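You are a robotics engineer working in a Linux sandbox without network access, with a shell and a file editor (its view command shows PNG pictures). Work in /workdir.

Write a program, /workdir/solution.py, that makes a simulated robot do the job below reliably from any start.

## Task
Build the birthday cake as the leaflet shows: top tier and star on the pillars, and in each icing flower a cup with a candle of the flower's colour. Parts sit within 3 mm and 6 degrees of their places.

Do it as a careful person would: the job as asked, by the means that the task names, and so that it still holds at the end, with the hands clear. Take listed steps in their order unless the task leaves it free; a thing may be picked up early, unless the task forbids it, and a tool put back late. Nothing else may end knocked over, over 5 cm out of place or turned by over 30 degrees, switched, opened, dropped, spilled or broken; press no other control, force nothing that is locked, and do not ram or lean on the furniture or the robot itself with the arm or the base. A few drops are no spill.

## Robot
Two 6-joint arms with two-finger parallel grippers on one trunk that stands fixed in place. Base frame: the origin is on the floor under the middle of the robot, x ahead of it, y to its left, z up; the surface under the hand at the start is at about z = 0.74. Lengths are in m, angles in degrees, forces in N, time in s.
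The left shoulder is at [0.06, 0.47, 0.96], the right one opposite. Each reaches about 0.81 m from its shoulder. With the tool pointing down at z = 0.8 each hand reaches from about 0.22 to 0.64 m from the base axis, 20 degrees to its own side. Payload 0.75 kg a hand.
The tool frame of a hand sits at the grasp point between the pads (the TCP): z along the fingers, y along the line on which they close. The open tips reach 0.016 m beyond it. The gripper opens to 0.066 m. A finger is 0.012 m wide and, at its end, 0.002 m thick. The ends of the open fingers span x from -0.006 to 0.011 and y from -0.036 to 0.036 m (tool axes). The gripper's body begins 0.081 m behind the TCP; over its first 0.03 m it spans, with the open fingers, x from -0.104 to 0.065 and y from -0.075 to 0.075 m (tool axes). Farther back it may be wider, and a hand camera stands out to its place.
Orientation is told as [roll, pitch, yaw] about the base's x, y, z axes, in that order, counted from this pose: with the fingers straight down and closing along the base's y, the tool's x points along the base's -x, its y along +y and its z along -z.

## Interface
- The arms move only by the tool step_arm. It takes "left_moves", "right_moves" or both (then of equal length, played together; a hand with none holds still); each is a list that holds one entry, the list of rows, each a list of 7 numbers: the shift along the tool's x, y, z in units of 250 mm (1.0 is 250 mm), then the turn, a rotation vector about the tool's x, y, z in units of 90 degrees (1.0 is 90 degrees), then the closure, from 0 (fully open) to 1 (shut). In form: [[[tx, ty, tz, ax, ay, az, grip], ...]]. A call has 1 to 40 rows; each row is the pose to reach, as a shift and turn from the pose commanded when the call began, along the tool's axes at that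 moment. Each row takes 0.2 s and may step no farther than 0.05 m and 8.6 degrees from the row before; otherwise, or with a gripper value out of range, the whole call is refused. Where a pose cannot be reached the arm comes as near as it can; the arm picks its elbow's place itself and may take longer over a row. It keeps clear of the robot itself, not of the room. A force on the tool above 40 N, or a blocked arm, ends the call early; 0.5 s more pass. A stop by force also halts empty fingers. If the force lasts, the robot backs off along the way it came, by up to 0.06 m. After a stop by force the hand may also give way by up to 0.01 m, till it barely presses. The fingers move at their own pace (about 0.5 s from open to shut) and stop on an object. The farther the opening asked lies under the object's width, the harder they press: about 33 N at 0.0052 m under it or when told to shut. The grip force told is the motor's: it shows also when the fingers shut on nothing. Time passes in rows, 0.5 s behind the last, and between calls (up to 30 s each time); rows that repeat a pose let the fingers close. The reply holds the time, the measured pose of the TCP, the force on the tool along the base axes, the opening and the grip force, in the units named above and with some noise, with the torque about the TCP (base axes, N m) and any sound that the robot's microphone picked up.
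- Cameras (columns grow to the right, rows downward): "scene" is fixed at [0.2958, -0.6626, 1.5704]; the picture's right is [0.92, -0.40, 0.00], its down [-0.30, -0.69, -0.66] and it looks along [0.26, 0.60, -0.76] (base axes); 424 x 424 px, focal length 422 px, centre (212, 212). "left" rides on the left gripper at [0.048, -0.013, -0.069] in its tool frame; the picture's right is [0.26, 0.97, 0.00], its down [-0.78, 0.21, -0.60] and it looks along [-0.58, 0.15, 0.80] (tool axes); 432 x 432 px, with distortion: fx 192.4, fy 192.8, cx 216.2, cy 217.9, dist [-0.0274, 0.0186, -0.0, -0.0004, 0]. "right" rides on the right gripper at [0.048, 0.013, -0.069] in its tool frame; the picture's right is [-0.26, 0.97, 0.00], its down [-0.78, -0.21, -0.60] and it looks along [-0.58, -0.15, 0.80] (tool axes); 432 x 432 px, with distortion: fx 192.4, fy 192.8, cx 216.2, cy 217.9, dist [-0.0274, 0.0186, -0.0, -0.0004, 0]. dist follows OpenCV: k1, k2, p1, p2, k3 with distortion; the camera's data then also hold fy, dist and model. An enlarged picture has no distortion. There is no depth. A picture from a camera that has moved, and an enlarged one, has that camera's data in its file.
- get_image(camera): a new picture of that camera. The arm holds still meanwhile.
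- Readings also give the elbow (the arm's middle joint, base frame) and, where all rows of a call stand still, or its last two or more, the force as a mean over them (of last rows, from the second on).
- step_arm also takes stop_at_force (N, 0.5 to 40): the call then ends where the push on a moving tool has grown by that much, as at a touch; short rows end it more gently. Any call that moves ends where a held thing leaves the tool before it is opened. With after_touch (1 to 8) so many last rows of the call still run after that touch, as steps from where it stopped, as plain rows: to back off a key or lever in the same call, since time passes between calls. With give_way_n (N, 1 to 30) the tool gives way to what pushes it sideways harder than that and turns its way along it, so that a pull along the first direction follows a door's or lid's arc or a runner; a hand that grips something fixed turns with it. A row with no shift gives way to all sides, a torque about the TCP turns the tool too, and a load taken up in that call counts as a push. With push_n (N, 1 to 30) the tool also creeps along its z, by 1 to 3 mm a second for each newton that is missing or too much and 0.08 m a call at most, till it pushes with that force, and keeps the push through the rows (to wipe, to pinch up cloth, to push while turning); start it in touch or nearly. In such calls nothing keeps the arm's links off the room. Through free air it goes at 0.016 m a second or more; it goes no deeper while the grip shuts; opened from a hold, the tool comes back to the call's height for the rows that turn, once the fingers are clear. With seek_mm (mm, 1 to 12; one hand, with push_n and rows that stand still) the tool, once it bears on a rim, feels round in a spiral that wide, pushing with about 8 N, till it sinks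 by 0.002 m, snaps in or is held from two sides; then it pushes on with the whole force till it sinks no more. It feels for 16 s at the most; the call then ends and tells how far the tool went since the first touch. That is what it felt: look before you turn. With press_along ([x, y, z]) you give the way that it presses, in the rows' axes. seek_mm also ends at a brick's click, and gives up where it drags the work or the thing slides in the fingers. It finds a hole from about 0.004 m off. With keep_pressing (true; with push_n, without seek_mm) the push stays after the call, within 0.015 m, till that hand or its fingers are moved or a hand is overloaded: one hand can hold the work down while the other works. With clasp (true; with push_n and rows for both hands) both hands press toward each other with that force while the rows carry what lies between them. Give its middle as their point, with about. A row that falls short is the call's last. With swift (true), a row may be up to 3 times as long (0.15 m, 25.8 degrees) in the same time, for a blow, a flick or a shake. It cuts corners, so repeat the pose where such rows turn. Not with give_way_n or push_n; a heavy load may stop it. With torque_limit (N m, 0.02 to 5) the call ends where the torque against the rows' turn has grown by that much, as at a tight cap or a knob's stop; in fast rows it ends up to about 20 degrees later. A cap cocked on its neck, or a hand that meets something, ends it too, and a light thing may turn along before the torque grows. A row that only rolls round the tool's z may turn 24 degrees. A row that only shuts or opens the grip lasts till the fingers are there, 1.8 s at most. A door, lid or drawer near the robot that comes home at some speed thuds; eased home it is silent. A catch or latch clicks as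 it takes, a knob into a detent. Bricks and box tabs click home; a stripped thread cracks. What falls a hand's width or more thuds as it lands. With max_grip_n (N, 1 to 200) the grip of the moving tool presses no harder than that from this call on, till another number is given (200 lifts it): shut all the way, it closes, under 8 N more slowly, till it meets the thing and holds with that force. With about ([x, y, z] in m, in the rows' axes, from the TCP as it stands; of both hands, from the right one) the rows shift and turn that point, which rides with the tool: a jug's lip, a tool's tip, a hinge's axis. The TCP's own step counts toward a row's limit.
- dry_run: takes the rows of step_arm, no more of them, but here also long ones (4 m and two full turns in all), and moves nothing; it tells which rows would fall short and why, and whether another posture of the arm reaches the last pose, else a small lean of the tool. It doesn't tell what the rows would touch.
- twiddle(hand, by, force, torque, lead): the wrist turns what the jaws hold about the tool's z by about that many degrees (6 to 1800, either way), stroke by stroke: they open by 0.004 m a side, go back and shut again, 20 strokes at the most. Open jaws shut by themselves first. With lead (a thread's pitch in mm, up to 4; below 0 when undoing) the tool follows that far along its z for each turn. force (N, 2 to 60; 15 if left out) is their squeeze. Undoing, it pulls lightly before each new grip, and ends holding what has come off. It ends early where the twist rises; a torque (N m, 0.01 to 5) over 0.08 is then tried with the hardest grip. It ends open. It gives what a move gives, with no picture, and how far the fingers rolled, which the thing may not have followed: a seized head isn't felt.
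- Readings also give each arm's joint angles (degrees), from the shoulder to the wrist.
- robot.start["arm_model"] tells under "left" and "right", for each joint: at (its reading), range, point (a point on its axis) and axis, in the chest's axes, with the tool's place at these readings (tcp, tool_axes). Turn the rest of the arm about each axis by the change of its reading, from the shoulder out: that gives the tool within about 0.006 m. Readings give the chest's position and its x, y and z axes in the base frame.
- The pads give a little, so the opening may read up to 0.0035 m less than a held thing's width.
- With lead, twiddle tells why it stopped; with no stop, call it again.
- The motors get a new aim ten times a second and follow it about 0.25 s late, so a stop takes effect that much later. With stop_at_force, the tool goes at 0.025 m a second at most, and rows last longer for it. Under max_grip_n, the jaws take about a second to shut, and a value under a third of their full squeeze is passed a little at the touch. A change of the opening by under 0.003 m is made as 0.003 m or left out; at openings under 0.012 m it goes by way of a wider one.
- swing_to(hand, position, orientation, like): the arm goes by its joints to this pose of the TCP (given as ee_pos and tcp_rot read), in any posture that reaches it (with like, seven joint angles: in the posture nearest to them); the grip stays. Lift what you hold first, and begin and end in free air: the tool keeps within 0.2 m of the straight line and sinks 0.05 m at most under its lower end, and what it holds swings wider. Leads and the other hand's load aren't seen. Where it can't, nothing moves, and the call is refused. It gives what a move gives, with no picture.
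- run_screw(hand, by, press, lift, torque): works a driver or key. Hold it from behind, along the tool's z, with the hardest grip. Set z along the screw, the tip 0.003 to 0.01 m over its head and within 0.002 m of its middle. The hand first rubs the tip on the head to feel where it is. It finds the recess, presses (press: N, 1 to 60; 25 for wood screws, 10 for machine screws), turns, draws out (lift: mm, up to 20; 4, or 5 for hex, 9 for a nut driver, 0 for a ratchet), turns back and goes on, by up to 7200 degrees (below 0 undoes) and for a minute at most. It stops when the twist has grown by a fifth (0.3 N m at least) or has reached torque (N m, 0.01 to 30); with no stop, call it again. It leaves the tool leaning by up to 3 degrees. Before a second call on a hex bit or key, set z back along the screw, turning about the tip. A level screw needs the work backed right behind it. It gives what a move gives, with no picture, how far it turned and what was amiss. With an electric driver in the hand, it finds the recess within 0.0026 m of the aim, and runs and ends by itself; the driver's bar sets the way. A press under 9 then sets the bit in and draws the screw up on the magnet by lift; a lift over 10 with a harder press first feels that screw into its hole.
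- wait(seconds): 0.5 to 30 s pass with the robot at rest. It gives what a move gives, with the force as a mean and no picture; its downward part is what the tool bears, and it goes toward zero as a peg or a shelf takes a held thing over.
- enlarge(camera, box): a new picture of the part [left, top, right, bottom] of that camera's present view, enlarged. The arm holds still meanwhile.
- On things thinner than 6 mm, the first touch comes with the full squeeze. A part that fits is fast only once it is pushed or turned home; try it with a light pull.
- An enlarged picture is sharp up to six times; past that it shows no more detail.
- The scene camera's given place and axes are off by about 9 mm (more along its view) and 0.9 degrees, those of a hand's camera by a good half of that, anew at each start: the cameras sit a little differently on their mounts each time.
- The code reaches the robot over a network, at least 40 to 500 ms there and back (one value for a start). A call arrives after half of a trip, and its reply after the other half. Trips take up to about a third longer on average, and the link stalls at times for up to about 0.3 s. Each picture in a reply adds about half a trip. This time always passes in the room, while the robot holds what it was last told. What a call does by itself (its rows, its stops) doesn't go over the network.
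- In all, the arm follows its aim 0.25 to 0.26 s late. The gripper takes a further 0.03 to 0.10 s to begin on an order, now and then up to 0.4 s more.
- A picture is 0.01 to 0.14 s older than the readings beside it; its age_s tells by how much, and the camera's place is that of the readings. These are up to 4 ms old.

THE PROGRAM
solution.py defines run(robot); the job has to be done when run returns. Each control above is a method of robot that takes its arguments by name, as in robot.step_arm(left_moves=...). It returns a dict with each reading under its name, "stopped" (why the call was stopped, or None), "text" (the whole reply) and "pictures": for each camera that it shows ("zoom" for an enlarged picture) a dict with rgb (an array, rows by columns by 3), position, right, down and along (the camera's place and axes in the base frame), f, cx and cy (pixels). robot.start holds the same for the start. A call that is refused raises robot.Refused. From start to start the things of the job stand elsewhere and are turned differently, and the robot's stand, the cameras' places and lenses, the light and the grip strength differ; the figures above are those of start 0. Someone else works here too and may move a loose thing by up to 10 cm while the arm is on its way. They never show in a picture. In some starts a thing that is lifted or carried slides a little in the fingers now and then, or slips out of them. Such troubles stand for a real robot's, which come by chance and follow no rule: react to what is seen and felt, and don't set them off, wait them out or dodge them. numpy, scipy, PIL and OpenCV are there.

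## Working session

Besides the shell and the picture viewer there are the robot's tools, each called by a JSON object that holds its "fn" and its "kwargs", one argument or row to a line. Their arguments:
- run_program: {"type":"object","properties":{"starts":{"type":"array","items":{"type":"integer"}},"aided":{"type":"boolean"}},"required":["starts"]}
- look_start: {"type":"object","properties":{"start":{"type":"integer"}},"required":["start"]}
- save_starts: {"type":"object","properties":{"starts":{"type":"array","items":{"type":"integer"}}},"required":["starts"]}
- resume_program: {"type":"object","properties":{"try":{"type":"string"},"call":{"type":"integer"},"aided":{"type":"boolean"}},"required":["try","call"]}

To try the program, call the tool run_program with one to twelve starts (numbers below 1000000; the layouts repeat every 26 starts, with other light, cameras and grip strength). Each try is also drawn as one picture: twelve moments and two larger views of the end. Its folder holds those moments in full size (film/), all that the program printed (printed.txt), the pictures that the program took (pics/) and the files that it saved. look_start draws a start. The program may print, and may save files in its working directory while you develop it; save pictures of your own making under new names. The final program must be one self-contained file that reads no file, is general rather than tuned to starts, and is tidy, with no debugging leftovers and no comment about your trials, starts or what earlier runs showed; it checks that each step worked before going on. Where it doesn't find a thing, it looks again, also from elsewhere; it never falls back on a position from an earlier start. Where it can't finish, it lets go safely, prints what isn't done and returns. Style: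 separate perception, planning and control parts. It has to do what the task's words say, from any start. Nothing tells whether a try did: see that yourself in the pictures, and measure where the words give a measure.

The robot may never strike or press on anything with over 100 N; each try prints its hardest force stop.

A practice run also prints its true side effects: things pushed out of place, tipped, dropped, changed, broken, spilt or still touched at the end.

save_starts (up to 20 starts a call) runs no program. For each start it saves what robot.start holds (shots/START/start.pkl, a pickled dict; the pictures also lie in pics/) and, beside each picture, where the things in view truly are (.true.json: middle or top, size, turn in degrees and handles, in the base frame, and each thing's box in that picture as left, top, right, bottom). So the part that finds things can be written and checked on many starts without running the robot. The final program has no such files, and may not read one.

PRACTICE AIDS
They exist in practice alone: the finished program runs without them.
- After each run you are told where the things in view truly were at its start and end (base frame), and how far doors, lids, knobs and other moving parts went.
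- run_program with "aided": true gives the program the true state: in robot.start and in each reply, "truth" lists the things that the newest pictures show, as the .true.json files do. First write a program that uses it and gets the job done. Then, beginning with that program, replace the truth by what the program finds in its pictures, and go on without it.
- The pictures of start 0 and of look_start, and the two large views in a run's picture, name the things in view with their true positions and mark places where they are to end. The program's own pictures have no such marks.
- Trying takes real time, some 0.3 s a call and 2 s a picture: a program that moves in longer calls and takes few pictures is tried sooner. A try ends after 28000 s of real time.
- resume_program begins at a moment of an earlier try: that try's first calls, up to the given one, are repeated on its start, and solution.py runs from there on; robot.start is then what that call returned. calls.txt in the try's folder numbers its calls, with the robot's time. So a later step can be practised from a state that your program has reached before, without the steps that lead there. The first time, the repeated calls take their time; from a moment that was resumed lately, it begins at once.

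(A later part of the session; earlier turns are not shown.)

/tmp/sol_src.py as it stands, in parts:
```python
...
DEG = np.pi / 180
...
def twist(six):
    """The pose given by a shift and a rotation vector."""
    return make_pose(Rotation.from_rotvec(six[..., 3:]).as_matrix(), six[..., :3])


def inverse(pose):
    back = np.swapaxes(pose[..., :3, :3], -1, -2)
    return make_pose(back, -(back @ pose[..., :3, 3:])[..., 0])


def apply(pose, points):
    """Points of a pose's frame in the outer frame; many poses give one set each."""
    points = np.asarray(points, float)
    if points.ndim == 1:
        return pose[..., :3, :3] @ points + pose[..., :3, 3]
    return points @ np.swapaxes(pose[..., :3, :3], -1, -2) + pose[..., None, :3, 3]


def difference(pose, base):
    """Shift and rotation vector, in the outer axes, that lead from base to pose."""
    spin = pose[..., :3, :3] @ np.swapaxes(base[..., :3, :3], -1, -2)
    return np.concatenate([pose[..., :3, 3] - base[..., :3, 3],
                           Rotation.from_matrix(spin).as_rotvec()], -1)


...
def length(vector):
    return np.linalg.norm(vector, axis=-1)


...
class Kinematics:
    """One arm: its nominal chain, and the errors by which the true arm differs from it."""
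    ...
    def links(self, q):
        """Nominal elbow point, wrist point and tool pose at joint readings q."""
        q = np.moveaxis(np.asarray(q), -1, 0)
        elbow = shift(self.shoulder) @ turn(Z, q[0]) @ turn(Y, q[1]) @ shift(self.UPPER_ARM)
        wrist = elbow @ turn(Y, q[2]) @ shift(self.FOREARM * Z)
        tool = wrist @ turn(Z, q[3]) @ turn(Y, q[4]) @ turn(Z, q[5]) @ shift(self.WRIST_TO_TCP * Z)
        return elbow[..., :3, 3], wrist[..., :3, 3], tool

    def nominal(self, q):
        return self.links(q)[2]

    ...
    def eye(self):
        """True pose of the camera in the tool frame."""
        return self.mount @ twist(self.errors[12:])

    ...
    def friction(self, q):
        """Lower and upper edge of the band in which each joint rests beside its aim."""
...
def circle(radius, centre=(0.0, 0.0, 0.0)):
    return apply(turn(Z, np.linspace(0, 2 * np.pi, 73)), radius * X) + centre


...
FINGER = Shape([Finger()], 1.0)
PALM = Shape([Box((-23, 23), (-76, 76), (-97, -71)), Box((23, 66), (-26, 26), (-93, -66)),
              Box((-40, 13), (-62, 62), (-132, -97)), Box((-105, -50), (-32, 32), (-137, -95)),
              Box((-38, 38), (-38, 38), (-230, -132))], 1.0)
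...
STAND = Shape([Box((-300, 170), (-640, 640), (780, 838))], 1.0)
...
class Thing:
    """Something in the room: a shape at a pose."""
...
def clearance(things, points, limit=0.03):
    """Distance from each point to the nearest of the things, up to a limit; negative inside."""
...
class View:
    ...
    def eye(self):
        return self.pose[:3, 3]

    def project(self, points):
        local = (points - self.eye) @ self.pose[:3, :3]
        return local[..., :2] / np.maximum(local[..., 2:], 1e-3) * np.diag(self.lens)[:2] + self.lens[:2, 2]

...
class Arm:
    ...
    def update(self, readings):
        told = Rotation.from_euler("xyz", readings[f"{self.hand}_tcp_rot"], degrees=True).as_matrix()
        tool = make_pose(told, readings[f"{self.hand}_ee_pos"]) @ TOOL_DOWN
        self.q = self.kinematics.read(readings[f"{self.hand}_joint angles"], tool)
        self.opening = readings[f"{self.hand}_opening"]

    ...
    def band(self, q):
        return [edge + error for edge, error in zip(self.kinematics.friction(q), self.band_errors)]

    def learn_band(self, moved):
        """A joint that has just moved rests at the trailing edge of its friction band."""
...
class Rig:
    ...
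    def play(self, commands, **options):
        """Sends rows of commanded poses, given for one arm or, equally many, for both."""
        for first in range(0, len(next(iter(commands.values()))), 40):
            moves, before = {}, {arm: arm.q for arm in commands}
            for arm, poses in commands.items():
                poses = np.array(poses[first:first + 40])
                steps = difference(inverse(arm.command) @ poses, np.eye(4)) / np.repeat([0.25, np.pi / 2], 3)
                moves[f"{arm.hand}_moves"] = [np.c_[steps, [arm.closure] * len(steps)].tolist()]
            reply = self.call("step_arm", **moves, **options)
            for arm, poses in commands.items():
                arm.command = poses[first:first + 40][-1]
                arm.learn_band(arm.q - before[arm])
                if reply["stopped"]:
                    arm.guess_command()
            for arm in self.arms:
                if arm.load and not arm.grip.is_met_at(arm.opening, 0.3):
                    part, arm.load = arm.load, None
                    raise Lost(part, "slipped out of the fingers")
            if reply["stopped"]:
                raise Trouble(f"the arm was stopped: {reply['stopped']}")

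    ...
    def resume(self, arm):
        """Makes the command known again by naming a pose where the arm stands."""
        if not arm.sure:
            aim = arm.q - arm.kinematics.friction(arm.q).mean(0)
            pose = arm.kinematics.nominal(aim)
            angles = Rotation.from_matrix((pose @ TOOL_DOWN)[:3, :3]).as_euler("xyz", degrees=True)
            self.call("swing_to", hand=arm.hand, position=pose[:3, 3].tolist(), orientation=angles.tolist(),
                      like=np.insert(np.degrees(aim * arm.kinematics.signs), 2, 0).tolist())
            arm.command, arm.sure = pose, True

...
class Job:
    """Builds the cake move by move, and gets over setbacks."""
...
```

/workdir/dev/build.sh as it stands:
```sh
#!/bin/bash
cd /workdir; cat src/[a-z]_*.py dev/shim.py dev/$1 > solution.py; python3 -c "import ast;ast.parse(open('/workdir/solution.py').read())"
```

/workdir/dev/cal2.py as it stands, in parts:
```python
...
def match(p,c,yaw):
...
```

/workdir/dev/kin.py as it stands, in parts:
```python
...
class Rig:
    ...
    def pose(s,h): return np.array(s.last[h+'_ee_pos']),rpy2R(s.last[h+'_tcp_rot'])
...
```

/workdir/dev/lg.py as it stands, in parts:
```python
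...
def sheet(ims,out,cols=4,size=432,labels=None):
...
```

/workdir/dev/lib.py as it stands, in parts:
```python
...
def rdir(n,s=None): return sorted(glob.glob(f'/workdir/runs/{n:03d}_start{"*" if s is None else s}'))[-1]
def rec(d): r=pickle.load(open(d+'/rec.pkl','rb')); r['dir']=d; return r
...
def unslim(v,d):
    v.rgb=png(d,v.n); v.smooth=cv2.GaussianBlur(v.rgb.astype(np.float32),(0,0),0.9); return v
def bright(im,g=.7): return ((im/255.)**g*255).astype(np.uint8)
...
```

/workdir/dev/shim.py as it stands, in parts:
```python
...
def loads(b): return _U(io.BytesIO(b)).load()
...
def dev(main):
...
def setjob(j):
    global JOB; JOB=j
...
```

View /workdir/pics/o.png

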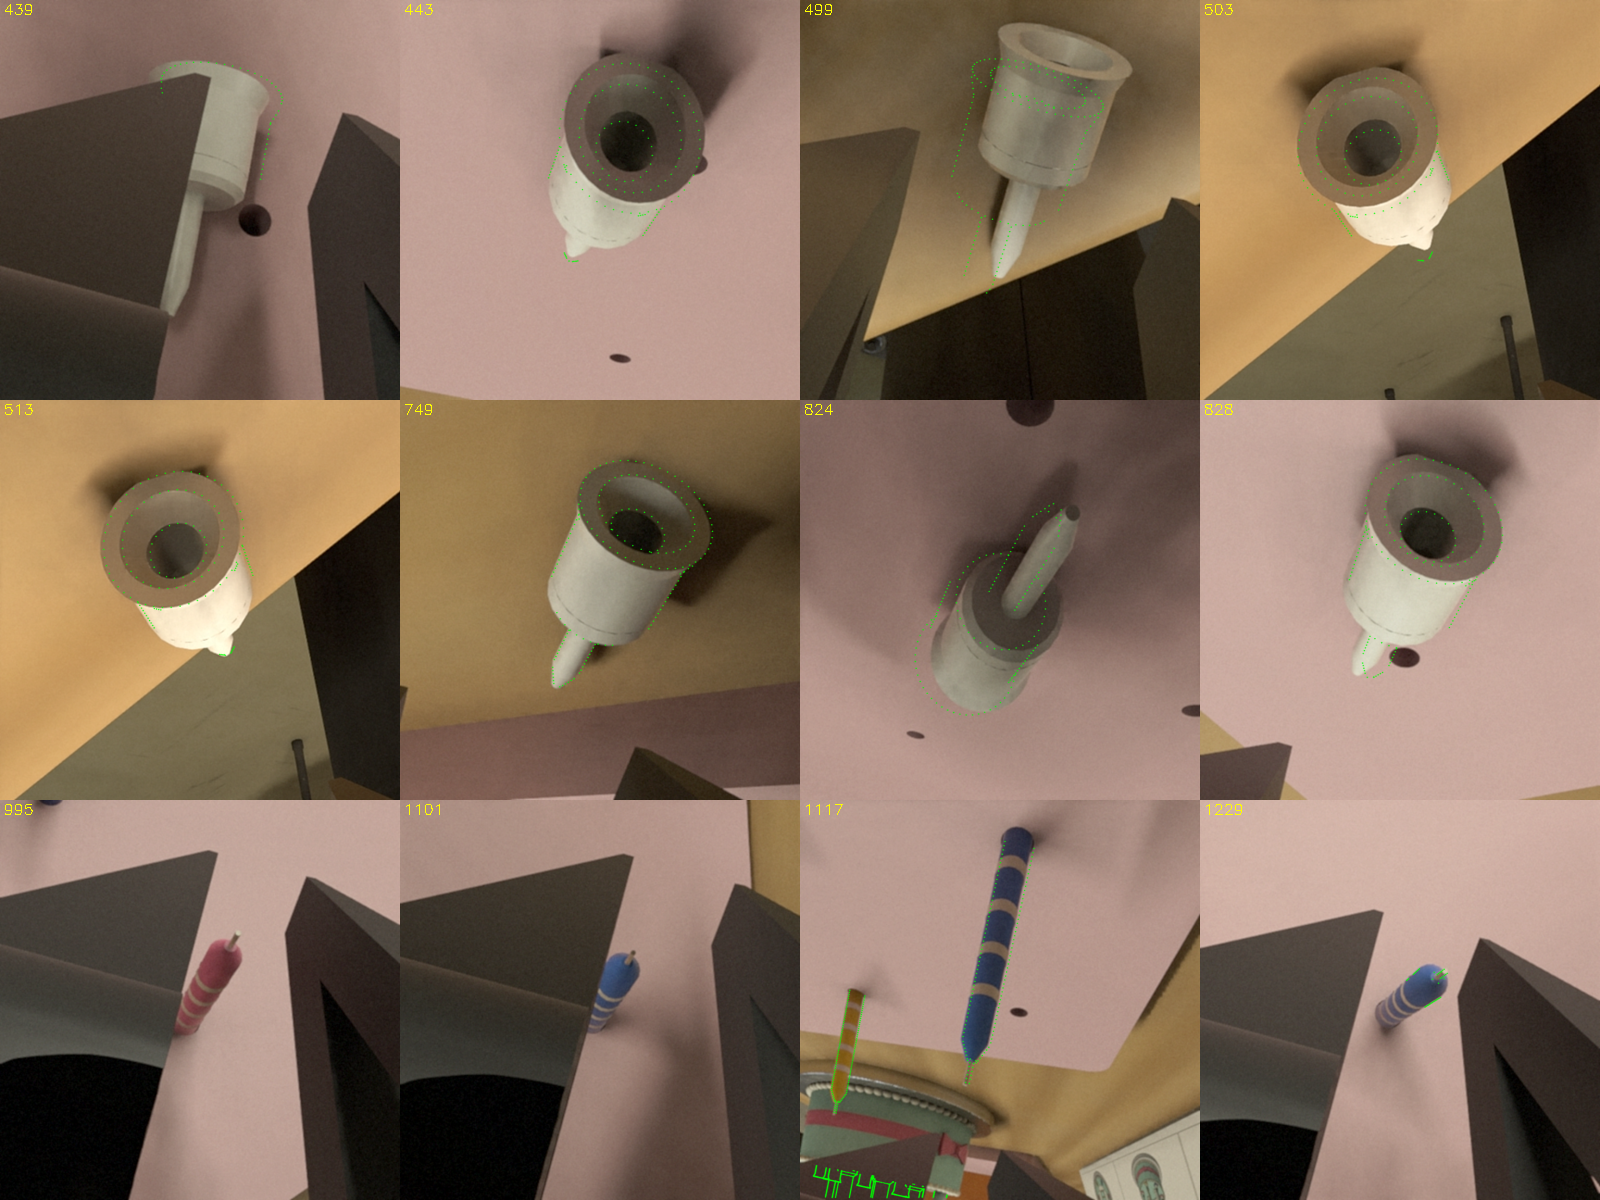

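```bash
cd /workdir/dev; cat > t24.py <<'E'
from lib import *
import sys
d=rdir(int(sys.argv[1]),sys.argv[5] if len(sys.argv)>5 else None); r=rec(d); hand=sys.argv[2]; a,b=int(sys.argv[3]),int(sys.argv[4])
n0,_,blob=[m for m in r['marks'] if m[1]=='move' and m[0]<=a][-1]; job=loads(blob); arm=job.rig.arms[hand=='right']
np.set_printoptions(precision=2,suppress=True,linewidth=200)
for n in range(n0,b):
    l=r['log'][n]
    if l['name']!='step_arm' : 
        if l['name']=='swing_to': print(n+1,'swing')
        continue
    mv=l['args'].get(hand+'_moves')
    if not mv: continue
    row=np.array(mv[0][-1][:6])*np.repeat([.25,np.pi/2],3); before=arm.q; arm.command=arm.command@twist(row); arm.update(l['reply'])
    lo,hi=arm.band(arm.q); l0,h0=arm.kinematics.friction(arm.q)
    if n>=a: print(n+1,len(mv[0]),'moved',(arm.q-before)/DEG,'off',(arm.q-arm.aim)/DEG,'band123',lo[:3]/DEG,hi[:3]/DEG,'F',l['reply'][hand+'_force'])
    arm.learn_band(arm.q-before)
print('q',arm.q/DEG,'nominal band',l0/DEG,h0/DEG)
E
python3 t24.py 25 left 1097 1124; python3 t24.py 25 left 993 1003
```

```text
1098 3 moved [-0.09 -7.69 -3.69 -7.17  6.97 11.52] off [ 0.39  2.96 -0.5  -0.69 -0.02  0.8 ] band123 [-0.14  0.33 -1.32] [0.44 2.46 0.73] F [0.7, 1.1, -8.9]
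1099 9 moved [ 18.72  13.01 -10.6    0.36  21.54  65.38] off [ 0.15  0.86 -0.98 -0.58  0.19  0.87] band123 [-0.13  0.34 -0.51] [0.22 2.86 0.73] F [-12.3, 18.4, -2.2]
1100 9 moved [ 18.12  23.64 -15.29  -3.49  17.49  63.23] off [-0.15  0.55 -0.51 -0.01  0.32  0.71] band123 [-0.13  0.44 -0.38] [0.16 3.1  0.73] F [-21.6, 16.7, 3.4]
1102 1 moved [ 0.06  0.28  0.24 -0.13 -0.41 -0.54] off [-0.09  0.54 -1.25 -0.11  0.58  0.86] band123 [-0.13  0.41 -0.26] [0.14 3.08 0.73] F [4.7, -3.9, 3.7]
1103 1 moved [ 0.01  0.98  0.19  0.05 -0.5  -0.78] off [ 0.08  0.83 -1.76 -0.1   0.8   0.96] band123 [-0.13  0.46 -1.05] [0.14 3.08 0.73] F [4.5, -4.0, 3.5]
1104 3 moved [-0.11  0.92  0.79 -0.05 -0.96 -1.18] off [ 0.07  0.81 -1.53 -0.05  0.82  0.9 ] band123 [-0.13  0.61 -1.62] [0.14 3.08 0.73] F [-2.0, 2.3, 5.0]
1105 2 moved [ 0.02  1.31 -2.86  0.03  0.97  1.42] off [-0.18  0.61 -0.46 -0.25  0.25  0.42] band123 [-0.13  0.69 -1.58] [0.11 3.1  0.73] F [-21.9, 16.2, 4.8]
1106 2 moved [ 0.    0.03 -0.06  0.01 -0.    0.06] off [-0.18  0.64 -0.53 -0.24  0.25  0.48] band123 [-0.17  0.63 -1.58] [0.11 3.1  0.73] F [-20.9, 15.2, 5.1]
1107 5 moved [ 0.1  -2.63 -0.53  0.28  3.24  3.51] off [-0.02  3.85 -2.33 -0.33  1.03  1.22] band123 [-0.18  0.63 -1.58] [0.11 3.1  0.73] F [9.7, -7.2, -6.8]
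1108 14 moved [ 25.32 -74.61  42.9  -45.08  -9.95 -64.69] off [-0.75  2.35 -1.49  0.4   0.85 -0.36] band123 [-0.18  0.33 -1.67] [0.11 1.98 0.73] F [12.6, -3.4, 10.1]
1110 7 moved [ -8.18  34.28   4.1    0.48 -42.09   5.87] off [-0.01  0.47 -1.73 -0.02  1.91 -0.43] band123 [-0.28  0.32 -0.6 ] [0.12 2.55 0.73] F [3.1, 0.1, 5.0]
1112 8 moved [ 14.41  10.93 -21.52 -21.62  30.36  77.12] off [-0.42  0.48 -0.32  0.58  0.35 -1.  ] band123 [-0.18  0.34 -0.57] [0.11 2.7  0.73] F [-20.3, 0.9, -2.9]
1113 10 moved [ 14.67  16.28 -13.83 -23.76  18.21  82.89] off [-0.45  0.62 -0.49  0.43  0.   -1.08] band123 [-0.2   0.38 -0.29] [0.12 2.95 0.73] F [-22.9, -5.3, 0.6]
1115 2 moved [ 0.06  0.09 -0.12 -0.21  0.1   0.12] off [-0.38  0.71 -0.61  0.23  0.1  -0.96] band123 [-0.21  0.39 -0.25] [0.13 2.93 0.73] F [-19.4, -5.2, 1.3]
1116 6 moved [-11.3   10.49  -1.52  -8.48  -2.13 -39.12] off [-0.1   0.43 -0.6   0.57  0.48 -0.69] band123 [-0.35  0.53 -0.54] [0.13 3.01 0.73] F [-22.4, -0.1, 4.5]
1118 1 moved [-0.03  0.26  0.83 -0.44 -0.4   0.43] off [-0.35  0.49 -0.98  0.22  0.25 -0.93] band123 [-0.2   0.39 -0.3 ] [0.1  3.   0.73] F [-16.0, -0.1, 4.6]
1119 1 moved [ 0.14  0.56  0.38  0.11 -0.2   1.09] off [-0.33  0.26 -0.94 -0.06  0.37 -0.77] band123 [-0.32  0.43 -0.84] [0.1  3.   0.73] F [6.5, 0.2, 3.4]
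1120 2 moved [ 0.02  1.24  0.07  0.31 -0.41  0.38] off [-0.36  0.49 -0.92  0.22  0.56 -1.27] band123 [-0.32  0.29 -0.92] [0.1  3.   0.73] F [-12.6, 0.8, 4.4]
1121 2 moved [-0.32  1.55 -2.73  0.    0.1  -1.1 ] off [-0.18  0.55 -0.67  0.49  0.12 -0.91] band123 [-0.35  0.38 -0.92] [0.1  3.02 0.73] F [-24.2, 0.9, 5.7]
1122 2 moved [ 0.17  0.09  0.43 -0.04 -0.1   1.01] off [-0.45  0.76 -1.81  0.2   0.57 -1.31] band123 [-0.35  0.45 -0.92] [0.1  3.02 0.73] F [6.7, -0.3, 3.8]
1123 2 moved [ 0.01  0.04  0.03  0.02 -0.    0.  ] off [-0.45  0.79 -1.78  0.22  0.57 -1.31] band123 [-0.43  0.57 -1.63] [0.1  3.02 0.73] F [5.5, -1.3, 3.4]
1124 5 moved [ 0.02 -3.42  0.7   0.    2.04 -3.7 ] off [-0.39  3.41 -2.04  0.45  0.36 -1.25] band123 [-0.44  0.57 -1.67] [0.1  3.01 0.73] F [23.4, -1.0, -8.6]
q [ -0.91  57.8   59.   -53.42  93.33 123.48] nominal band [-0.13  0.37 -0.17  0.12 -0.22 -0.2 ] [0.13 3.01 0.73 0.46 0.28 0.2 ]
994 1 moved [ 0.24  4.32 -0.01  0.88 -3.11  3.11] off [-0.2   0.04 -0.23  0.01  0.7  -0.33] band123 [-0.19  0.27 -0.2 ] [0.16 2.93 0.77] F [-2.1, -0.5, 4.0]
996 1 moved [ 0.07  0.62  0.01  0.01 -1.15  0.28] off [-0.13 -0.04  0.72  0.08  0.24 -0.31] band123 [-0.2   0.08 -0.22] [0.16 2.93 0.77] F [-14.1, -0.4, 5.6]
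997 1 moved [-0.06  0.94 -0.19  0.22 -0.44  0.61] off [ 0.11 -0.05  0.88  0.15  0.15 -0.09] band123 [-0.2  -0.02 -0.22] [0.16 2.93 0.77] F [-19.0, -0.4, 6.0]
998 2 moved [-0.02  1.39 -0.37 -0.03 -0.81  0.45] off [ 0.17  0.05  0.93  0.08  0.1  -0.11] band123 [-0.2  -0.04 -0.22] [0.16 2.94 0.86] F [-19.2, -1.0, 6.3]
999 1 moved [-0.02  0.9  -0.51  0.08 -0.3   0.32] off [ 0.09  0.28  0.68  0.08  0.09 -0.07] band123 [-0.2  -0.01 -0.22] [0.17 2.94 0.91] F [-18.7, -0.4, 7.3]
1000 1 moved [-0.02  0.03  0.39  0.14 -0.47  0.42] off [ 0.02  0.88 -0.17  0.13  0.14 -0.09] band123 [-0.2   0.11 -0.22] [0.17 2.94 0.82] F [9.4, 0.4, 0.2]
1001 2 moved [ 0.02 -0.03  0.16 -0.03 -0.12  0.2 ] off [ 0.04  0.84 -0.01  0.09  0.02  0.11] band123 [-0.2   0.11 -0.2 ] [0.17 2.94 0.82] F [11.2, -0.8, 0.5]
1002 7 moved [-0.01 -4.4   1.44 -0.21  1.91 -1.62] off [ 0.05  2.47  0.19  0.44 -0.62  0.33] band123 [-0.2   0.11 -0.13] [0.17 2.91 0.82] F [20.7, 1.1, -8.6]
1003 1 moved [-0.04 -4.46  0.23 -0.47  3.38 -2.48] off [ 0.04  2.65  0.02  0.47 -0.48  0.43] band123 [-0.2  0.1  0. ] [0.17 2.71 0.82] F [20.1, 0.6, -6.4]
q [  2.49  49.46  67.62 -36.69 103.98 -39.01] nominal band [-0.13  0.35 -0.17  0.04 -0.22 -0.2 ] [0.13 2.9  0.73 0.38 0.28 0.2 ]
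```

```bash
cd /workdir/dev; python3 t24.py 25 left 1025 1097 | cut -c1-170; python3 - <<'E'
from lib import *
r=rec(rdir(25))
import collections,re
C=collections.Counter()
for n,l in enumerate(r['log']):
    t=l.get('reply',{}).get('text','')
    for s in t.split('\n'):
        if not re.match(r'(t|left_|right_|chest)',s):
            k=re.sub(r'[-\d.]+','#',s)[:110]; C[k]+=1
            if C[k]<4 and 'pic' not in s: print(n+1,s[:200])
print(C)
E
```

```text
1028 2 moved [ 0.02 -0.53 -0.22  0.09  0.16 -0.01] off [ 0.15  2.19  0.45  0.31 -0.1  -0.02] band123 [-0.17  0.24  0.31] [0.17 2.77 1.19] F [5.2, -4.1, -4.5]
1029 2 moved [-0.05 -3.24 -2.6   0.67  3.29 -4.37] off [ 0.14  2.65  0.9   0.16 -0.21  0.38] band123 [-0.17  0.23  0.31] [0.17 2.51 1.19] F [-1.5, 1.1, -8.2]
1030 15 moved [-10.06  13.63 -11.34 108.02   5.78 -42.51] off [ 0.21  0.34  0.45 -0.62 -0.09  0.55] band123 [-0.17  0.27  0.31] [0.17 2.83 1.07] F [-14.6, 14.9, 1.9]
1031 1 moved [-0.04  3.54  1.13  0.33 -2.79 -3.5 ] off [ 0.13 -0.04  0.26 -0.5   0.22  0.37] band123 [-0.14  0.35 -0.03] [0.15 2.96 0.83] F [-0.2, -0.2, 4.8]
1033 1 moved [ 0.02  0.59  0.02  0.19 -0.67 -0.6 ] off [ 0.13 -0.32  1.23 -0.39 -0.3   0.1 ] band123 [-0.14  0.03  0.09] [0.15 2.96 0.83] F [-5.2, 5.1, 4.3]
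1034 1 moved [-0.02  1.22 -0.34 -0.09  0.05 -0.48] off [ 0.15 -0.17  1.34 -0.17 -0.37  0.05] band123 [-0.14 -0.25  0.09] [0.15 2.97 1.15] F [-16.3, 17.2, 4.9]
1035 2 moved [ 0.1   1.99 -1.57 -0.06 -0.04 -0.16] off [-0.06  0.19  0.91 -0.38  0.09  0.12] band123 [-0.14 -0.21  0.09] [0.15 2.98 1.3 ] F [-17.8, 16.0, 6.6]
1036 2 moved [ 0.03  0.22  0.5   0.04 -0.84 -1.54] off [ 0.23  0.18 -0.02 -0.32  0.02  0.08] band123 [-0.11 -0.05  0.09] [0.15 2.98 1.15] F [4.1, -3.8, 4.4]
1037 1 moved [-0.1   0.16  0.49 -0.   -0.29 -0.51] off [ 0.21  0.06  0.32 -0.32 -0.08 -0.04] band123 [-0.11  0.04 -0.  ] [0.22 2.97 1.15] F [4.5, -3.7, 4.0]
1038 2 moved [-0.06  0.1   0.    0.27 -0.02  0.  ] off [ 0.15  0.16  0.32 -0.05 -0.09 -0.03] band123 [-0.11  0.05  0.12] [0.22 2.97 1.15] F [-0.8, 0.4, 5.6]
1039 8 moved [-0.07 -4.01  1.07 -0.05  1.67  2.22] off [ 0.15  2.71  0.3   0.07 -0.38 -0.25] band123 [-0.11  0.09  0.12] [0.22 2.96 1.15] F [15.2, -13.8, -8.3]
1040 4 moved [ -0.15 -24.5   17.27  -0.3    4.05   5.5 ] off [ 0.11  2.6  -0.54 -0.07 -0.27 -0.01] band123 [-0.11  0.03  0.19] [0.22 2.49 1.15] F [14.7, -13.0, -2.3]
1041 15 moved [  -9.59   -4.51   42.27 -124.22  -64.19   43.49] off [ 0.37  2.14 -0.2   0.88  0.65 -0.19] band123 [-0.12  0.13 -0.24] [0.14 2.11 0.85] F [8.7, -9.9, -9.0]
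1042 2 moved [-0.3   1.02  0.02 -3.1  -1.01  2.7 ] off [ 0.11  0.01  0.89  0.22  0.14 -0.05] band123 [-0.13  0.19 -0.19] [0.19 2.14 0.77] F [-5.0, 10.0, 5.9]
1043 1 moved [ 0.03  1.1  -0.14 -2.42 -0.14  2.51] off [-0.19 -0.17  0.95 -0.11  0.18  0.11] band123 [-0.13  0.05 -0.19] [0.16 2.15 0.87] F [-6.1, 7.3, 6.3]
1044 2 moved [ 0.24  1.61 -0.2  -2.69 -0.17  3.08] off [ 0.01 -0.08  0.93 -0.1   0.3   0.15] band123 [-0.18 -0.12 -0.19] [0.16 2.16 0.93] F [-6.4, 9.0, 7.7]
1045 3 moved [-0.33  0.81  0.77 -5.51 -0.68  5.51] off [ 0.11  0.02 -0.06 -0.12  0.24  0.01] band123 [-0.18 -0.11 -0.19] [0.16 2.15 0.93] F [3.1, -2.1, 4.6]
1046 2 moved [ 0.09  0.47 -0.86  2.57  0.05 -2.44] off [ 0.01  0.01  0.87 -0.47  0.01  0.62] band123 [-0.18 -0.05 -0.14] [0.14 2.17 0.93] F [-7.9, 9.6, 7.2]
1047 2 moved [ 0.03  0.12  0.39 -3.46 -0.1   3.36] off [ 0.21 -0.09 -0.26 -0.08  0.24 -0.1 ] band123 [-0.18 -0.03 -0.14] [0.14 2.16 0.91] F [4.1, -2.6, 5.4]
1048 1 moved [ 0.01  0.01  0.13 -0.78 -0.    0.69] off [ 0.3  -0.1  -0.42 -0.11  0.3  -0.15] band123 [-0.18 -0.07 -0.24] [0.2  2.16 0.91] F [6.1, -3.6, 7.6]
1049 1 moved [ 0.01 -0.01  0.03 -0.14  0.02 -0.01] off [ 0.41 -0.12 -0.68  0.48  0.39 -0.87] band123 [-0.18 -0.1  -0.38] [0.28 2.16 0.91] F [4.6, -3.7, 6.4]
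1050 1 moved [-0.01 -0.    0.02 -0.1  -0.02  0.  ] off [ 0.5  -0.15 -1.06  1.39  0.44 -1.88] band123 [-0.18 -0.12 -0.62] [0.38 2.16 0.91] F [4.1, -3.0, 5.8]
1051 2 moved [ 0.06 -0.1   0.02 -0.13 -0.3  -0.23] off [ 0.55 -0.25 -1.04  1.26  0.14 -2.12] band123 [-0.18 -0.14 -0.97] [0.47 2.16 0.91] F [4.1, -3.1, 3.4]
1052 5 moved [ -0.32  -5.42   0.84  12.53   0.95 -13.58] off [ 0.25  2.03 -0.75  1.49  0.01 -1.38] band123 [-0.18 -0.23 -1.02] [0.54 2.11 0.91] F [4.8, -7.0, -10.3]
1054 15 moved [ 43.99 -41.86 -28.03  72.97  63.06  65.71] off [-0.67  2.26 -0.43 -0.21  0.49 -0.76] band123 [-0.14 -0.05 -0.39] [0.22 1.37 0.78] F [0.3, -1.1, -8.7]
1071 5 moved [-30.97  21.92 -13.09  26.93 -11.99 -36.4 ] off [ 0.35  0.56 -0.2  -0.51  0.95  0.72] band123 [-0.26  0.16 -0.25] [0.16 2.27 0.75] F [-12.0, 10.2, -7.6]
1072 8 moved [-31.12  21.95   3.08  28.21 -27.   -42.84] off [ 0.6   0.71 -1.81 -1.6   0.72  2.2 ] band123 [-0.17  0.33 -0.19] [0.18 2.63 0.73] F [0.3, -3.0, 3.7]
1097 2 moved [-0.12  0.37  0.31  0.19 -0.22 -0.09] off [ 0.49  1.09 -1.5  -1.41  0.5   2.11] band123 [-0.14  0.35 -0.57] [0.25 2.59 0.73] F [-1.1, 3.0, 2.5]
q [-72.73  30.17  81.1   55.39  49.47 -79.44] nominal band [-0.13  0.29 -0.17 -0.4  -0.22 -0.2 ] [ 0.13  2.57  0.73 -0.06  0.28  0.2 ]
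1 left joints allow a turn about the tool's z of: [200.0, -140.0]
3 left joints allow a turn about the tool's z of: [170.0, -170.0]
4 right joints allow a turn about the tool's z of: [120.0, -230.0]
6 right joints allow a turn about the tool's z of: [170.0, -170.0]
7 right joints allow a turn about the tool's z of: [150.0, -190.0]
10 2.44 times; it has an f, cx and cy of its own
12 1.77 times; it has an f, cx and cy of its own
14 2.50 times; it has an f, cx and cy of its own
29 left joints allow a turn about the tool's z of: [260.0, -80.0]
Counter({"left joints allow a turn about the tool's z of: [#, #]": 679, "right joints allow a turn about the tool's z of: [#, #]": 475, '# times; it has an f, cx and cy of its own': 316})
```

```bash
cd /workdir/dev; python3 - <<'E'
from lib import *
r=rec(rdir(25))
for n in (1047,1048,1049,1050): print(n+1,r['log'][n]['args']); print([s for s in r['log'][n]['reply']['text'].split('\n') if not s.startswith(('right','chest'))], {k:v for k,v in r['log'][n]['reply'].items() if not k.startswith(('left','right','chest','text'))})
print([ (n,l['args'],l['dt']) for n,l in enumerate(r['log']) if l['name']=='swing_to'])
import collections
T=collections.defaultdict(list)
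for l in r['log']:
    if 'dt' in l: T[l['name']].append(l['dt'])
for k,v in T.items(): print(k,len(v),np.sum(v),np.median(v))
E
```

```text
1048 {'left_moves': [[[-0.0036056677012308302, 0.005592934087669921, 0.001585093547245009, 0.0, 0.0, 0.0, 1.0]]]}
['t: 1516.5', 'left_ee_pos: [0.2487, 0.0639, 0.7529]', 'left_tcp_rot: [-2.3, 35.6, 75.6]', 'left_force: [6.1, -3.6, 7.6]', 'left_moment: [-0.13, 0.27, -0.2]', 'left_opening: 0.0046', 'left_gripper_force: 27.8', 'left_joint angles: [54.3, 33.3, 0.0, 117.9, 85.1, 25.0, 52.0]', 'left_elbow: [0.1851, 0.296, 1.1781]', "left joints allow a turn about the tool's z of: [170.0, -40.0]"] {'stopped': None, 't': 1516.5, 'pictures': {}}
1049 {'left_moves': [[[-0.0031691919085183873, 0.005647378359049382, 0.0014376063068186617, 0.0, 0.0, 0.0, 1.0]]]}
['t: 1517.2', 'left_ee_pos: [0.2487, 0.0639, 0.7529]', 'left_tcp_rot: [-2.2, 35.7, 75.8]', 'left_force: [4.6, -3.7, 6.4]', 'left_moment: [-0.13, 0.17, -0.17]', 'left_opening: 0.0046', 'left_gripper_force: 28.2', 'left_joint angles: [54.3, 33.3, 0.0, 118.0, 85.2, 25.0, 52.0]', 'left_elbow: [0.1851, 0.296, 1.1781]', "left joints allow a turn about the tool's z of: [170.0, -40.0]"] {'stopped': None, 't': 1517.2, 'pictures': {}}
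1050 {'left_moves': [[[-0.005093908533233771, 0.007271444934509597, 0.0016868151494731087, 0.0, 0.0, 0.0, 1.0]]]}
['t: 1518.0', 'left_ee_pos: [0.2487, 0.0639, 0.7529]', 'left_tcp_rot: [-2.2, 35.7, 75.9]', 'left_force: [4.1, -3.0, 5.8]', 'left_moment: [-0.13, 0.21, -0.16]', 'left_opening: 0.0046', 'left_gripper_force: 27.9', 'left_joint angles: [54.3, 33.3, 0.0, 118.0, 85.3, 25.0, 52.0]', 'left_elbow: [0.1851, 0.296, 1.1781]', "left joints allow a turn about the tool's z of: [170.0, -40.0]"] {'stopped': None, 't': 1518.0, 'pictures': {}}
1051 {'left_moves': [[[0.0, 0.0, 0.0, 0.0, 0.0, 0.0, 0.7878787878787878], [0.0, 0.0, 0.0, 0.0, 0.0, 0.0, 0.7878787878787878]]]}
['t: 1519.2', 'left_ee_pos: [0.2502, 0.0641, 0.7533]', 'left_tcp_rot: [-2.3, 35.6, 76.4]', 'left_force: [4.1, -3.1, 3.4]', 'left_mean force: [4.96, -3.49, 4.48]', 'left_moment: [-0.33, 0.32, -0.09]', 'left_opening: 0.0137', 'left_gripper_force: 0.0', 'left_joint angles: [54.2, 33.2, 0.0, 118.0, 85.4, 24.7, 52.2]', 'left_elbow: [0.1851, 0.296, 1.1781]', "left joints allow a turn about the tool's z of: [170.0, -40.0]"] {'stopped': None, 't': 1519.2, 'pictures': {}}
[(1, {'hand': 'left', 'position': [0.32763706212770577, 0.3063817011607979, 1.0713458027749627], 'orientation': [-0.2524831543410812, -0.4951691346971409, -0.13211046561494105], 'like': [31.465924416465587, -9.015000837097013, 0.0, 97.96239422673075, -0.04183705139309977, 90.498360614912, 31.332156677632593]}, 0.24930787086486816), (4, {'hand': 'right', 'position': [0.3505253815334404, -0.04685111021975044, 0.9985972384055857], 'orientation': [0.8799369126193064, -0.40477301654532777, 0.08478853197458519], 'like': [55.462343889425576, 32.23882723438943, 0.0, 54.63010851419025, 0.16700020758109838, 92.17697376335053, 55.382180258507454]}, 0.3024921417236328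)]
step_arm 1154 1088.0830674171448 0.8272147178649902
swing_to 2 0.551800012588501 0.2759000062942505
get_image 11 5.607186794281006 0.5172781944274902
enlarge 316 126.64624738693237 0.38962268829345703
```

```bash
cd /workdir/dev; cat > x9.py <<'E'
def main(robot):
    job=Job(robot); setjob(job); rig=job.rig; L=rig.arms[0]; rig.resume(L)
    base=np.radians([54.3,33.3,118,85.2,25,52])*L.kinematics.signs
    for name,q in [('same',base)]+[(f'j{i}{d:+}',base+np.eye(6)[i]*d*DEG) for i,d in ((4,-2),(4,-6),(4,-12),(3,-4),(3,4),(3,15),(3,-15),(2,2),(2,5),(0,-2),(0,-5))]:
        way=np.linspace(L.q,q,12)[1:]; poses=L.kinematics.nominal(way)
        steps=difference(inverse(L.command)@poses,np.eye(4))/np.repeat([.25,np.pi/2],3)
        r=robot.dry_run(left_moves=[np.c_[steps,[0]*len(steps)].tolist()])
        print(name,poses[-1][:3,3],r['text'][:330].replace('\n',' '))
run=dev(main)
E
./build.sh x9.py
```

```text
(no output)
```

{"fn": "run_program", "kwargs": {
  "starts": [55]
}}

```text
start 55: the program ran to its end; ended at 1 s after 13 calls; force stops 0; side effects: none; picture: runs/026_start55/film.png
truly, at the start (base frame, m): iced birthday cake middle [0.432, -0.003, 0.781], turned 112.0 degrees; spiked pillar middle [0.324, -0.275, 0.789], turned -79.0 degrees; spiked pillar middle [0.383, -0.264, 0.789], turned -79.0 degrees; spiked pillar middle [0.335, -0.329, 0.789], turned -79.0 degrees; spiked pillar middle [0.394, -0.318, 0.789], turned -79.0 degrees; separator plate middle [0.502, -0.272, 0.774], turned -79.0 degrees; small top tier middle [0.403, -0.395, 0.784], turned -79.0 degrees; candle cup middle [0.285, 0.338, 0.747], turned -138.0 degrees; pink striped candle middle [0.48, 0.365, 0.773], turned -90.0 degrees; candle cup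 middle [0.345, 0.3, 0.759], turned -90.0 degrees; blue striped candle middle [0.545, 0.3, 0.773], turned -90.0 degrees; candle cup middle [0.655, 0.241, 0.747], turned 118.0 degrees; yellow striped candle middle [0.48, 0.235, 0.773], turned -90.0 degrees; candle cup middle [0.49, 0.165, 0.747], turned 116.0 degrees; pink striped candle middle [0.545, 0.235, 0.773], turned -90.0 degrees; candle cup middle [0.381, 0.469, 0.755], turned 31.0 degrees
truly, at the end (base frame, m): iced birthday cake middle [0.432, -0.003, 0.781], turned 112.0 degrees; spiked pillar middle [0.324, -0.275, 0.789], turned -79.0 degrees; spiked pillar middle [0.383, -0.264, 0.789], turned -79.0 degrees; spiked pillar middle [0.335, -0.329, 0.789], turned -79.0 degrees; spiked pillar middle [0.394, -0.318, 0.789], turned -79.0 degrees; separator plate middle [0.502, -0.272, 0.774], turned -79.0 degrees; small top tier middle [0.403, -0.395, 0.784], turned -79.0 degrees; candle cup middle [0.285, 0.338, 0.747], turned -138.0 degrees; pink striped candle middle [0.48, 0.365, 0.773], turned -90.0 degrees; candle cup middle [0.345, 0.3, 0.759], turned -90.0 degrees; blue striped candle middle [0.545, 0.3, 0.773], turned -90.0 degrees; candle cup middle [0.655, 0.241, 0.747], turned 118.0 degrees; yellow striped candle middle [0.48, 0.235, 0.773], turned -90.0 degrees; candle cup middle [0.49, 0.165, 0.747], turned 116.0 degrees; pink striped candle middle [0.545, 0.235, 0.773], turned -90.0 degrees; candle cup middle [0.381, 0.469, 0.755], turned 31.0 degrees

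calls 13 pics 0 sim 1 real 1 in calls 1
```

```bash
cd /workdir; cat runs/026*/full.txt
```

```text
same [0.248 0.064 0.753] every row is in reach
j4-2 [0.254 0.066 0.75 ] every row is in reach
j4-6 [0.267 0.071 0.747] every row is in reach
j4-12 [0.285 0.079 0.742] every row is in reach
j3-4 [0.251 0.06  0.756] every row is in reach
j3+4 [0.246 0.069 0.75 ] every row is in reach
j3+15 [0.241 0.082 0.742] every row is in reach
j3-15 [0.26  0.049 0.763] every row is in reach
j2+2 [0.239 0.076 0.745] left hand would fall short: row 11 (row 11: the arm would meet the robot's body; short by 0.016 m and 4.0 degrees; no clear posture reaches the last pose from here; it does with the tool turned by [-8.0, 11.0, -6.0] degrees about the base axes)
j2+5 [0.226 0.095 0.735] left hand would fall short: row 11 (row 11: the arm would meet the robot's body; short by 0.041 m and 12.0 degrees; no clear posture reaches the last pose from here; it does with the tool turned by [-9.0, 11.0, -5.0] degrees about the base axes)
j0-2 [0.234 0.058 0.753] left hand would fall short: row 11 (row 11: the arm would meet the robot's body; short by 0.024 m and 6.0 degrees; no clear posture reaches the last pose from here; it does with the tool turned by [-8.0, 11.0, -7.0] degrees about the base axes)
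j0-5 [0.212 0.049 0.753] left hand would fall short: row 10, 11 (row 10: the arm would meet the robot's body; short by 0.019 m and 6.0 degrees; no clear posture reaches the last pose from here)
```

```bash
cd /workdir/dev; python3 - <<'E'
from lib import *
K=Kinematics('left'); base=np.radians([54.3,33.3,118,85.2,25,52])*K.signs
st=[Thing('s',STAND,np.eye(4))]
for name,q in [('same',base)]+[(f'j{i}{d:+}',base+np.eye(6)[i]*d*DEG) for i,d in ((4,-6),(3,-15),(3,15),(2,2),(0,-2))]:
    e,w,T=K.links(q); print(name,'wrist',w,[ (clearance(st,apply(T,b.corners),.2).min()*1000).round() for b in PALM.solids],(clearance(st,apply(T,FINGER.corners),.2).min()*1000).round(), apply(T,PALM.solids[0].corners)[:,0].min())
E
grep -n "STAND\|stand" *.py | grep -v "^old\|shim" | head
```

```text
same wrist [0.269 0.179 0.915] [np.float64(7.0), np.float64(47.0), np.float64(25.0), np.float64(67.0), np.float64(59.0)] 50.0 0.17693158654101676
j4-6 wrist [0.269 0.179 0.915] [np.float64(19.0), np.float64(59.0), np.float64(35.0), np.float64(77.0), np.float64(63.0)] 62.0 0.18853759153568322
j3-15 wrist [0.269 0.179 0.915] [np.float64(17.0), np.float64(68.0), np.float64(31.0), np.float64(59.0), np.float64(57.0)] 61.0 0.18654665059695208
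j3+15 wrist [0.269 0.179 0.915] [np.float64(3.0), np.float64(28.0), np.float64(24.0), np.float64(78.0), np.float64(51.0)] 40.0 0.17330635296897534
j2+2 wrist [0.264 0.186 0.91 ] [np.float64(-0.0), np.float64(40.0), np.float64(18.0), np.float64(59.0), np.float64(51.0)] 42.0 0.1696138229712466
j0-2 wrist [0.259 0.172 0.915] [np.float64(-6.0), np.float64(33.0), np.float64(13.0), np.float64(56.0), np.float64(48.0)] 36.0 0.16408106327633115
lib.py:61:        col=dict(board=(240,190,200),cake=(170,220,200),leaflet=(200,200,200),stand=(90,90,90),cup=(0,0,0) if t.pose[2,2]<.5 and t.pose[2,2]>-.5 else (200,0,0) if t.pose[2,2]<0 else (0,150,0),palm=(120,120,160)).get(t.name,(60,60,200))
```

```bash
cd /workdir/dev; python3 - <<'E'
from lib import *
d=rdir(25); r=rec(d); M=[(n,loads(b)) for n,t,b in r['marks'] if t=='view']
ims=[];lab=[]
for n,(tag,v,things) in M:
    if tag=='confirm' and n in(439,499,995,1101,1229,1053):
        unslim(v,d); v.rgb=bright(v.rgb,.7); im=cv2.resize(v.rgb,None,fx=2,fy=2)
        for t in [t for t in v.occluders if t.name=='finger' and length(t.centre-v.eye)<.15]+[t for t in things if t.name in('candle','cup') and length(t.centre-v.eye)<.17]:
            P=apply(t.pose,t.shape.corners); P=P[(P-v.eye)@v.pose[:3,2]>.02]
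            for u in v.project(P): cv2.circle(im,tuple(int(x) for x in u*2),3 if t.name=='finger' else 1,(255,255,0) if t.name=='finger' else (0,255,0),-1)
        ims.append(im); lab.append(f'{n}')
sheet(ims,'/workdir/pics/o.png',3,500,lab)
E
```

```text
(no output)
```

View /workdir/pics/o.png

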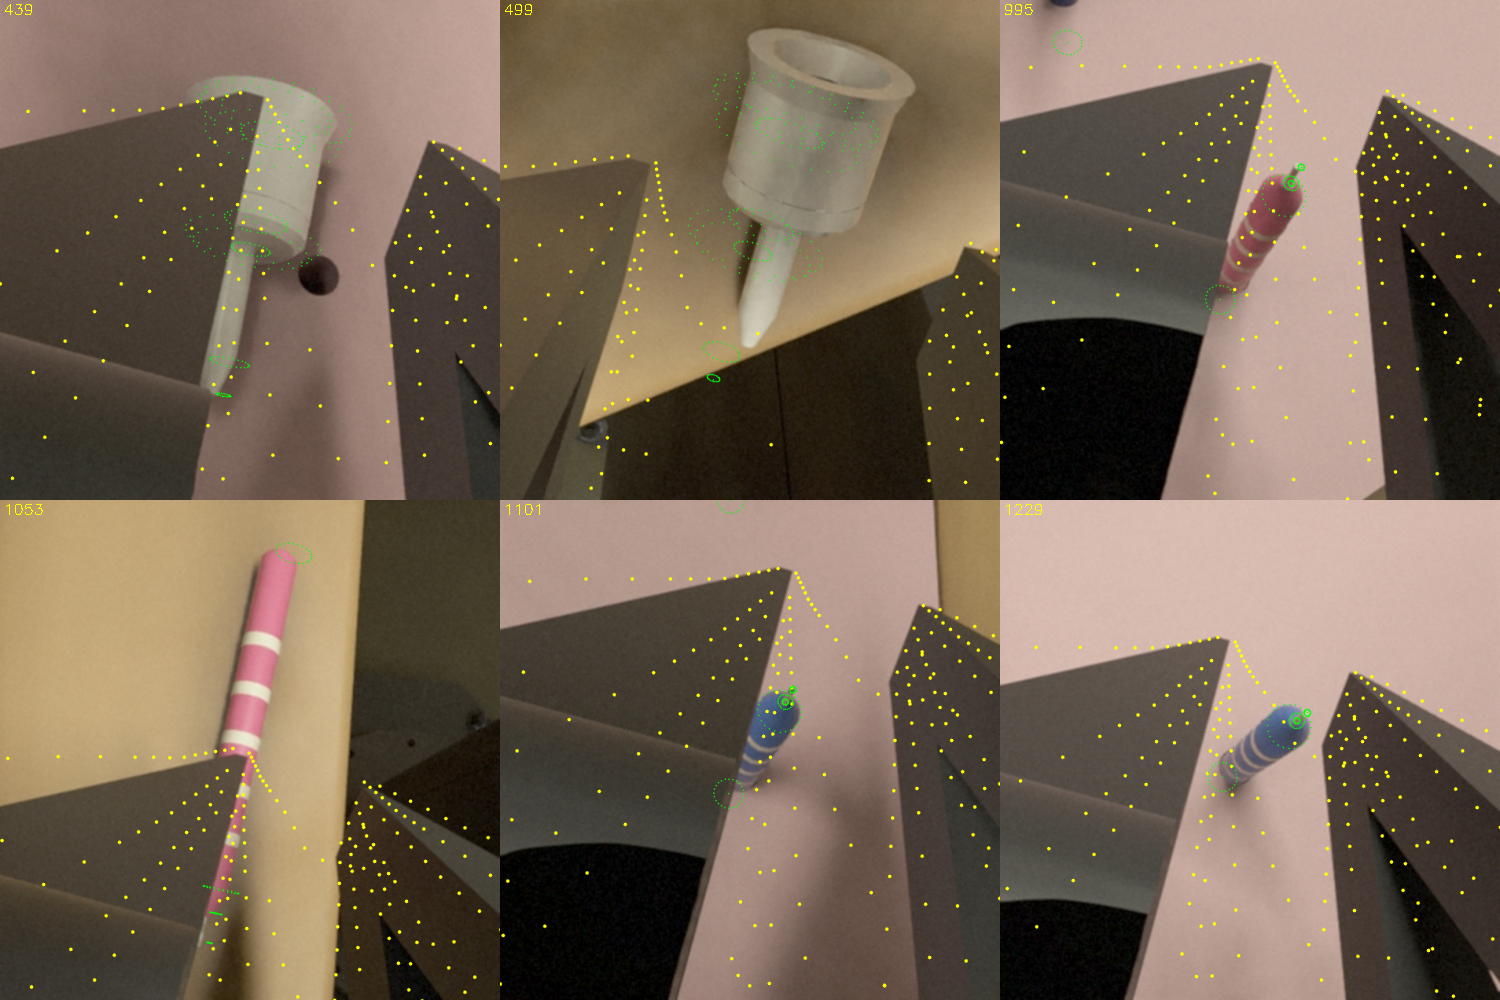

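```bash
cd /workdir/dev; python3 - <<'E'
from lib import *
d=rdir(25); r=rec(d); M={n:loads(b) for n,t,b in r['marks'] if t=='view' and n in(439,499,995,1101,1229,1053)}
L={439:[(263,97),(228,300),(190,499)],499:[(152,165),(140,240),(83,425)],995:[(272,65),(228,243),(163,499)],1229:[(230,141),(177,320),(127,499)],1101:[(291,71),(238,265),(175,499)]}
R={439:[(428,142),(384,260),(410,499)],499:[(464,248),(430,318),(437,499)],995:[(385,96),(357,165),(386,499)]}
for name,D,k in (('near',L,1),('far',R,0)):
  for n,P in D.items():
    tag,v,things=M[n]; F=[t for t in v.occluders if t.name=='finger'][k]; I=np.linalg.inv(F.pose); e=apply(I,v.eye); out=[]
    for p in P:
        u=np.array(p)*v.size[0]/500; ray=I[:3,:3]@v.pose[:3,:3]@np.linalg.inv(v.lens)@np.r_[u,1]
        out.append(((e-ray*e[1]/ray[1])[[0,2]]*1000).round(1))
    print(name,n,'eye',(e*1000).round(1),out)
E
```

```text
near 439 eye [ 40.9  10.2 -67.4] [array([ 7.4, 19.1]), array([-2.4,  6.2]), array([-12.5,  -3.8])]
near 499 eye [ 40.5   4.4 -67.1] [array([ 6.6, 20.4]), array([ 4.3, 12. ]), array([-24.8,  31.5])]
near 995 eye [ 40.2   9.4 -67. ] [array([ 7. , 18.9]), array([-15.1,  12.3]), array([-57. ,   2.4])]
near 1229 eye [ 40.7   9.3 -67.2] [array([ 6.4, 21.5]), array([-24.2,  26.4]), array([-66.9,  28.7])]
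near 1101 eye [ 40.7   9.2 -67.1] [array([ 6.3, 21.8]), array([-21.4,  21.5]), array([-68.8,  19.5])]
far 439 eye [ 40.9 -22.7 -67.4] [array([ 7.8, 17.5]), array([-2.4, 17.4]), array([-4.7, -8.8])]
far 499 eye [ 40.5 -28.3 -67.1] [array([ 7.6, 17.1]), array([ 0.9, 18.1]), array([-4.5,  1.2])]
far 995 eye [ 40.2 -23.1 -67. ] [array([ 7.8, 16.2]), array([-2.2, 16.9]), array([ -8.4, -28.9])]
```

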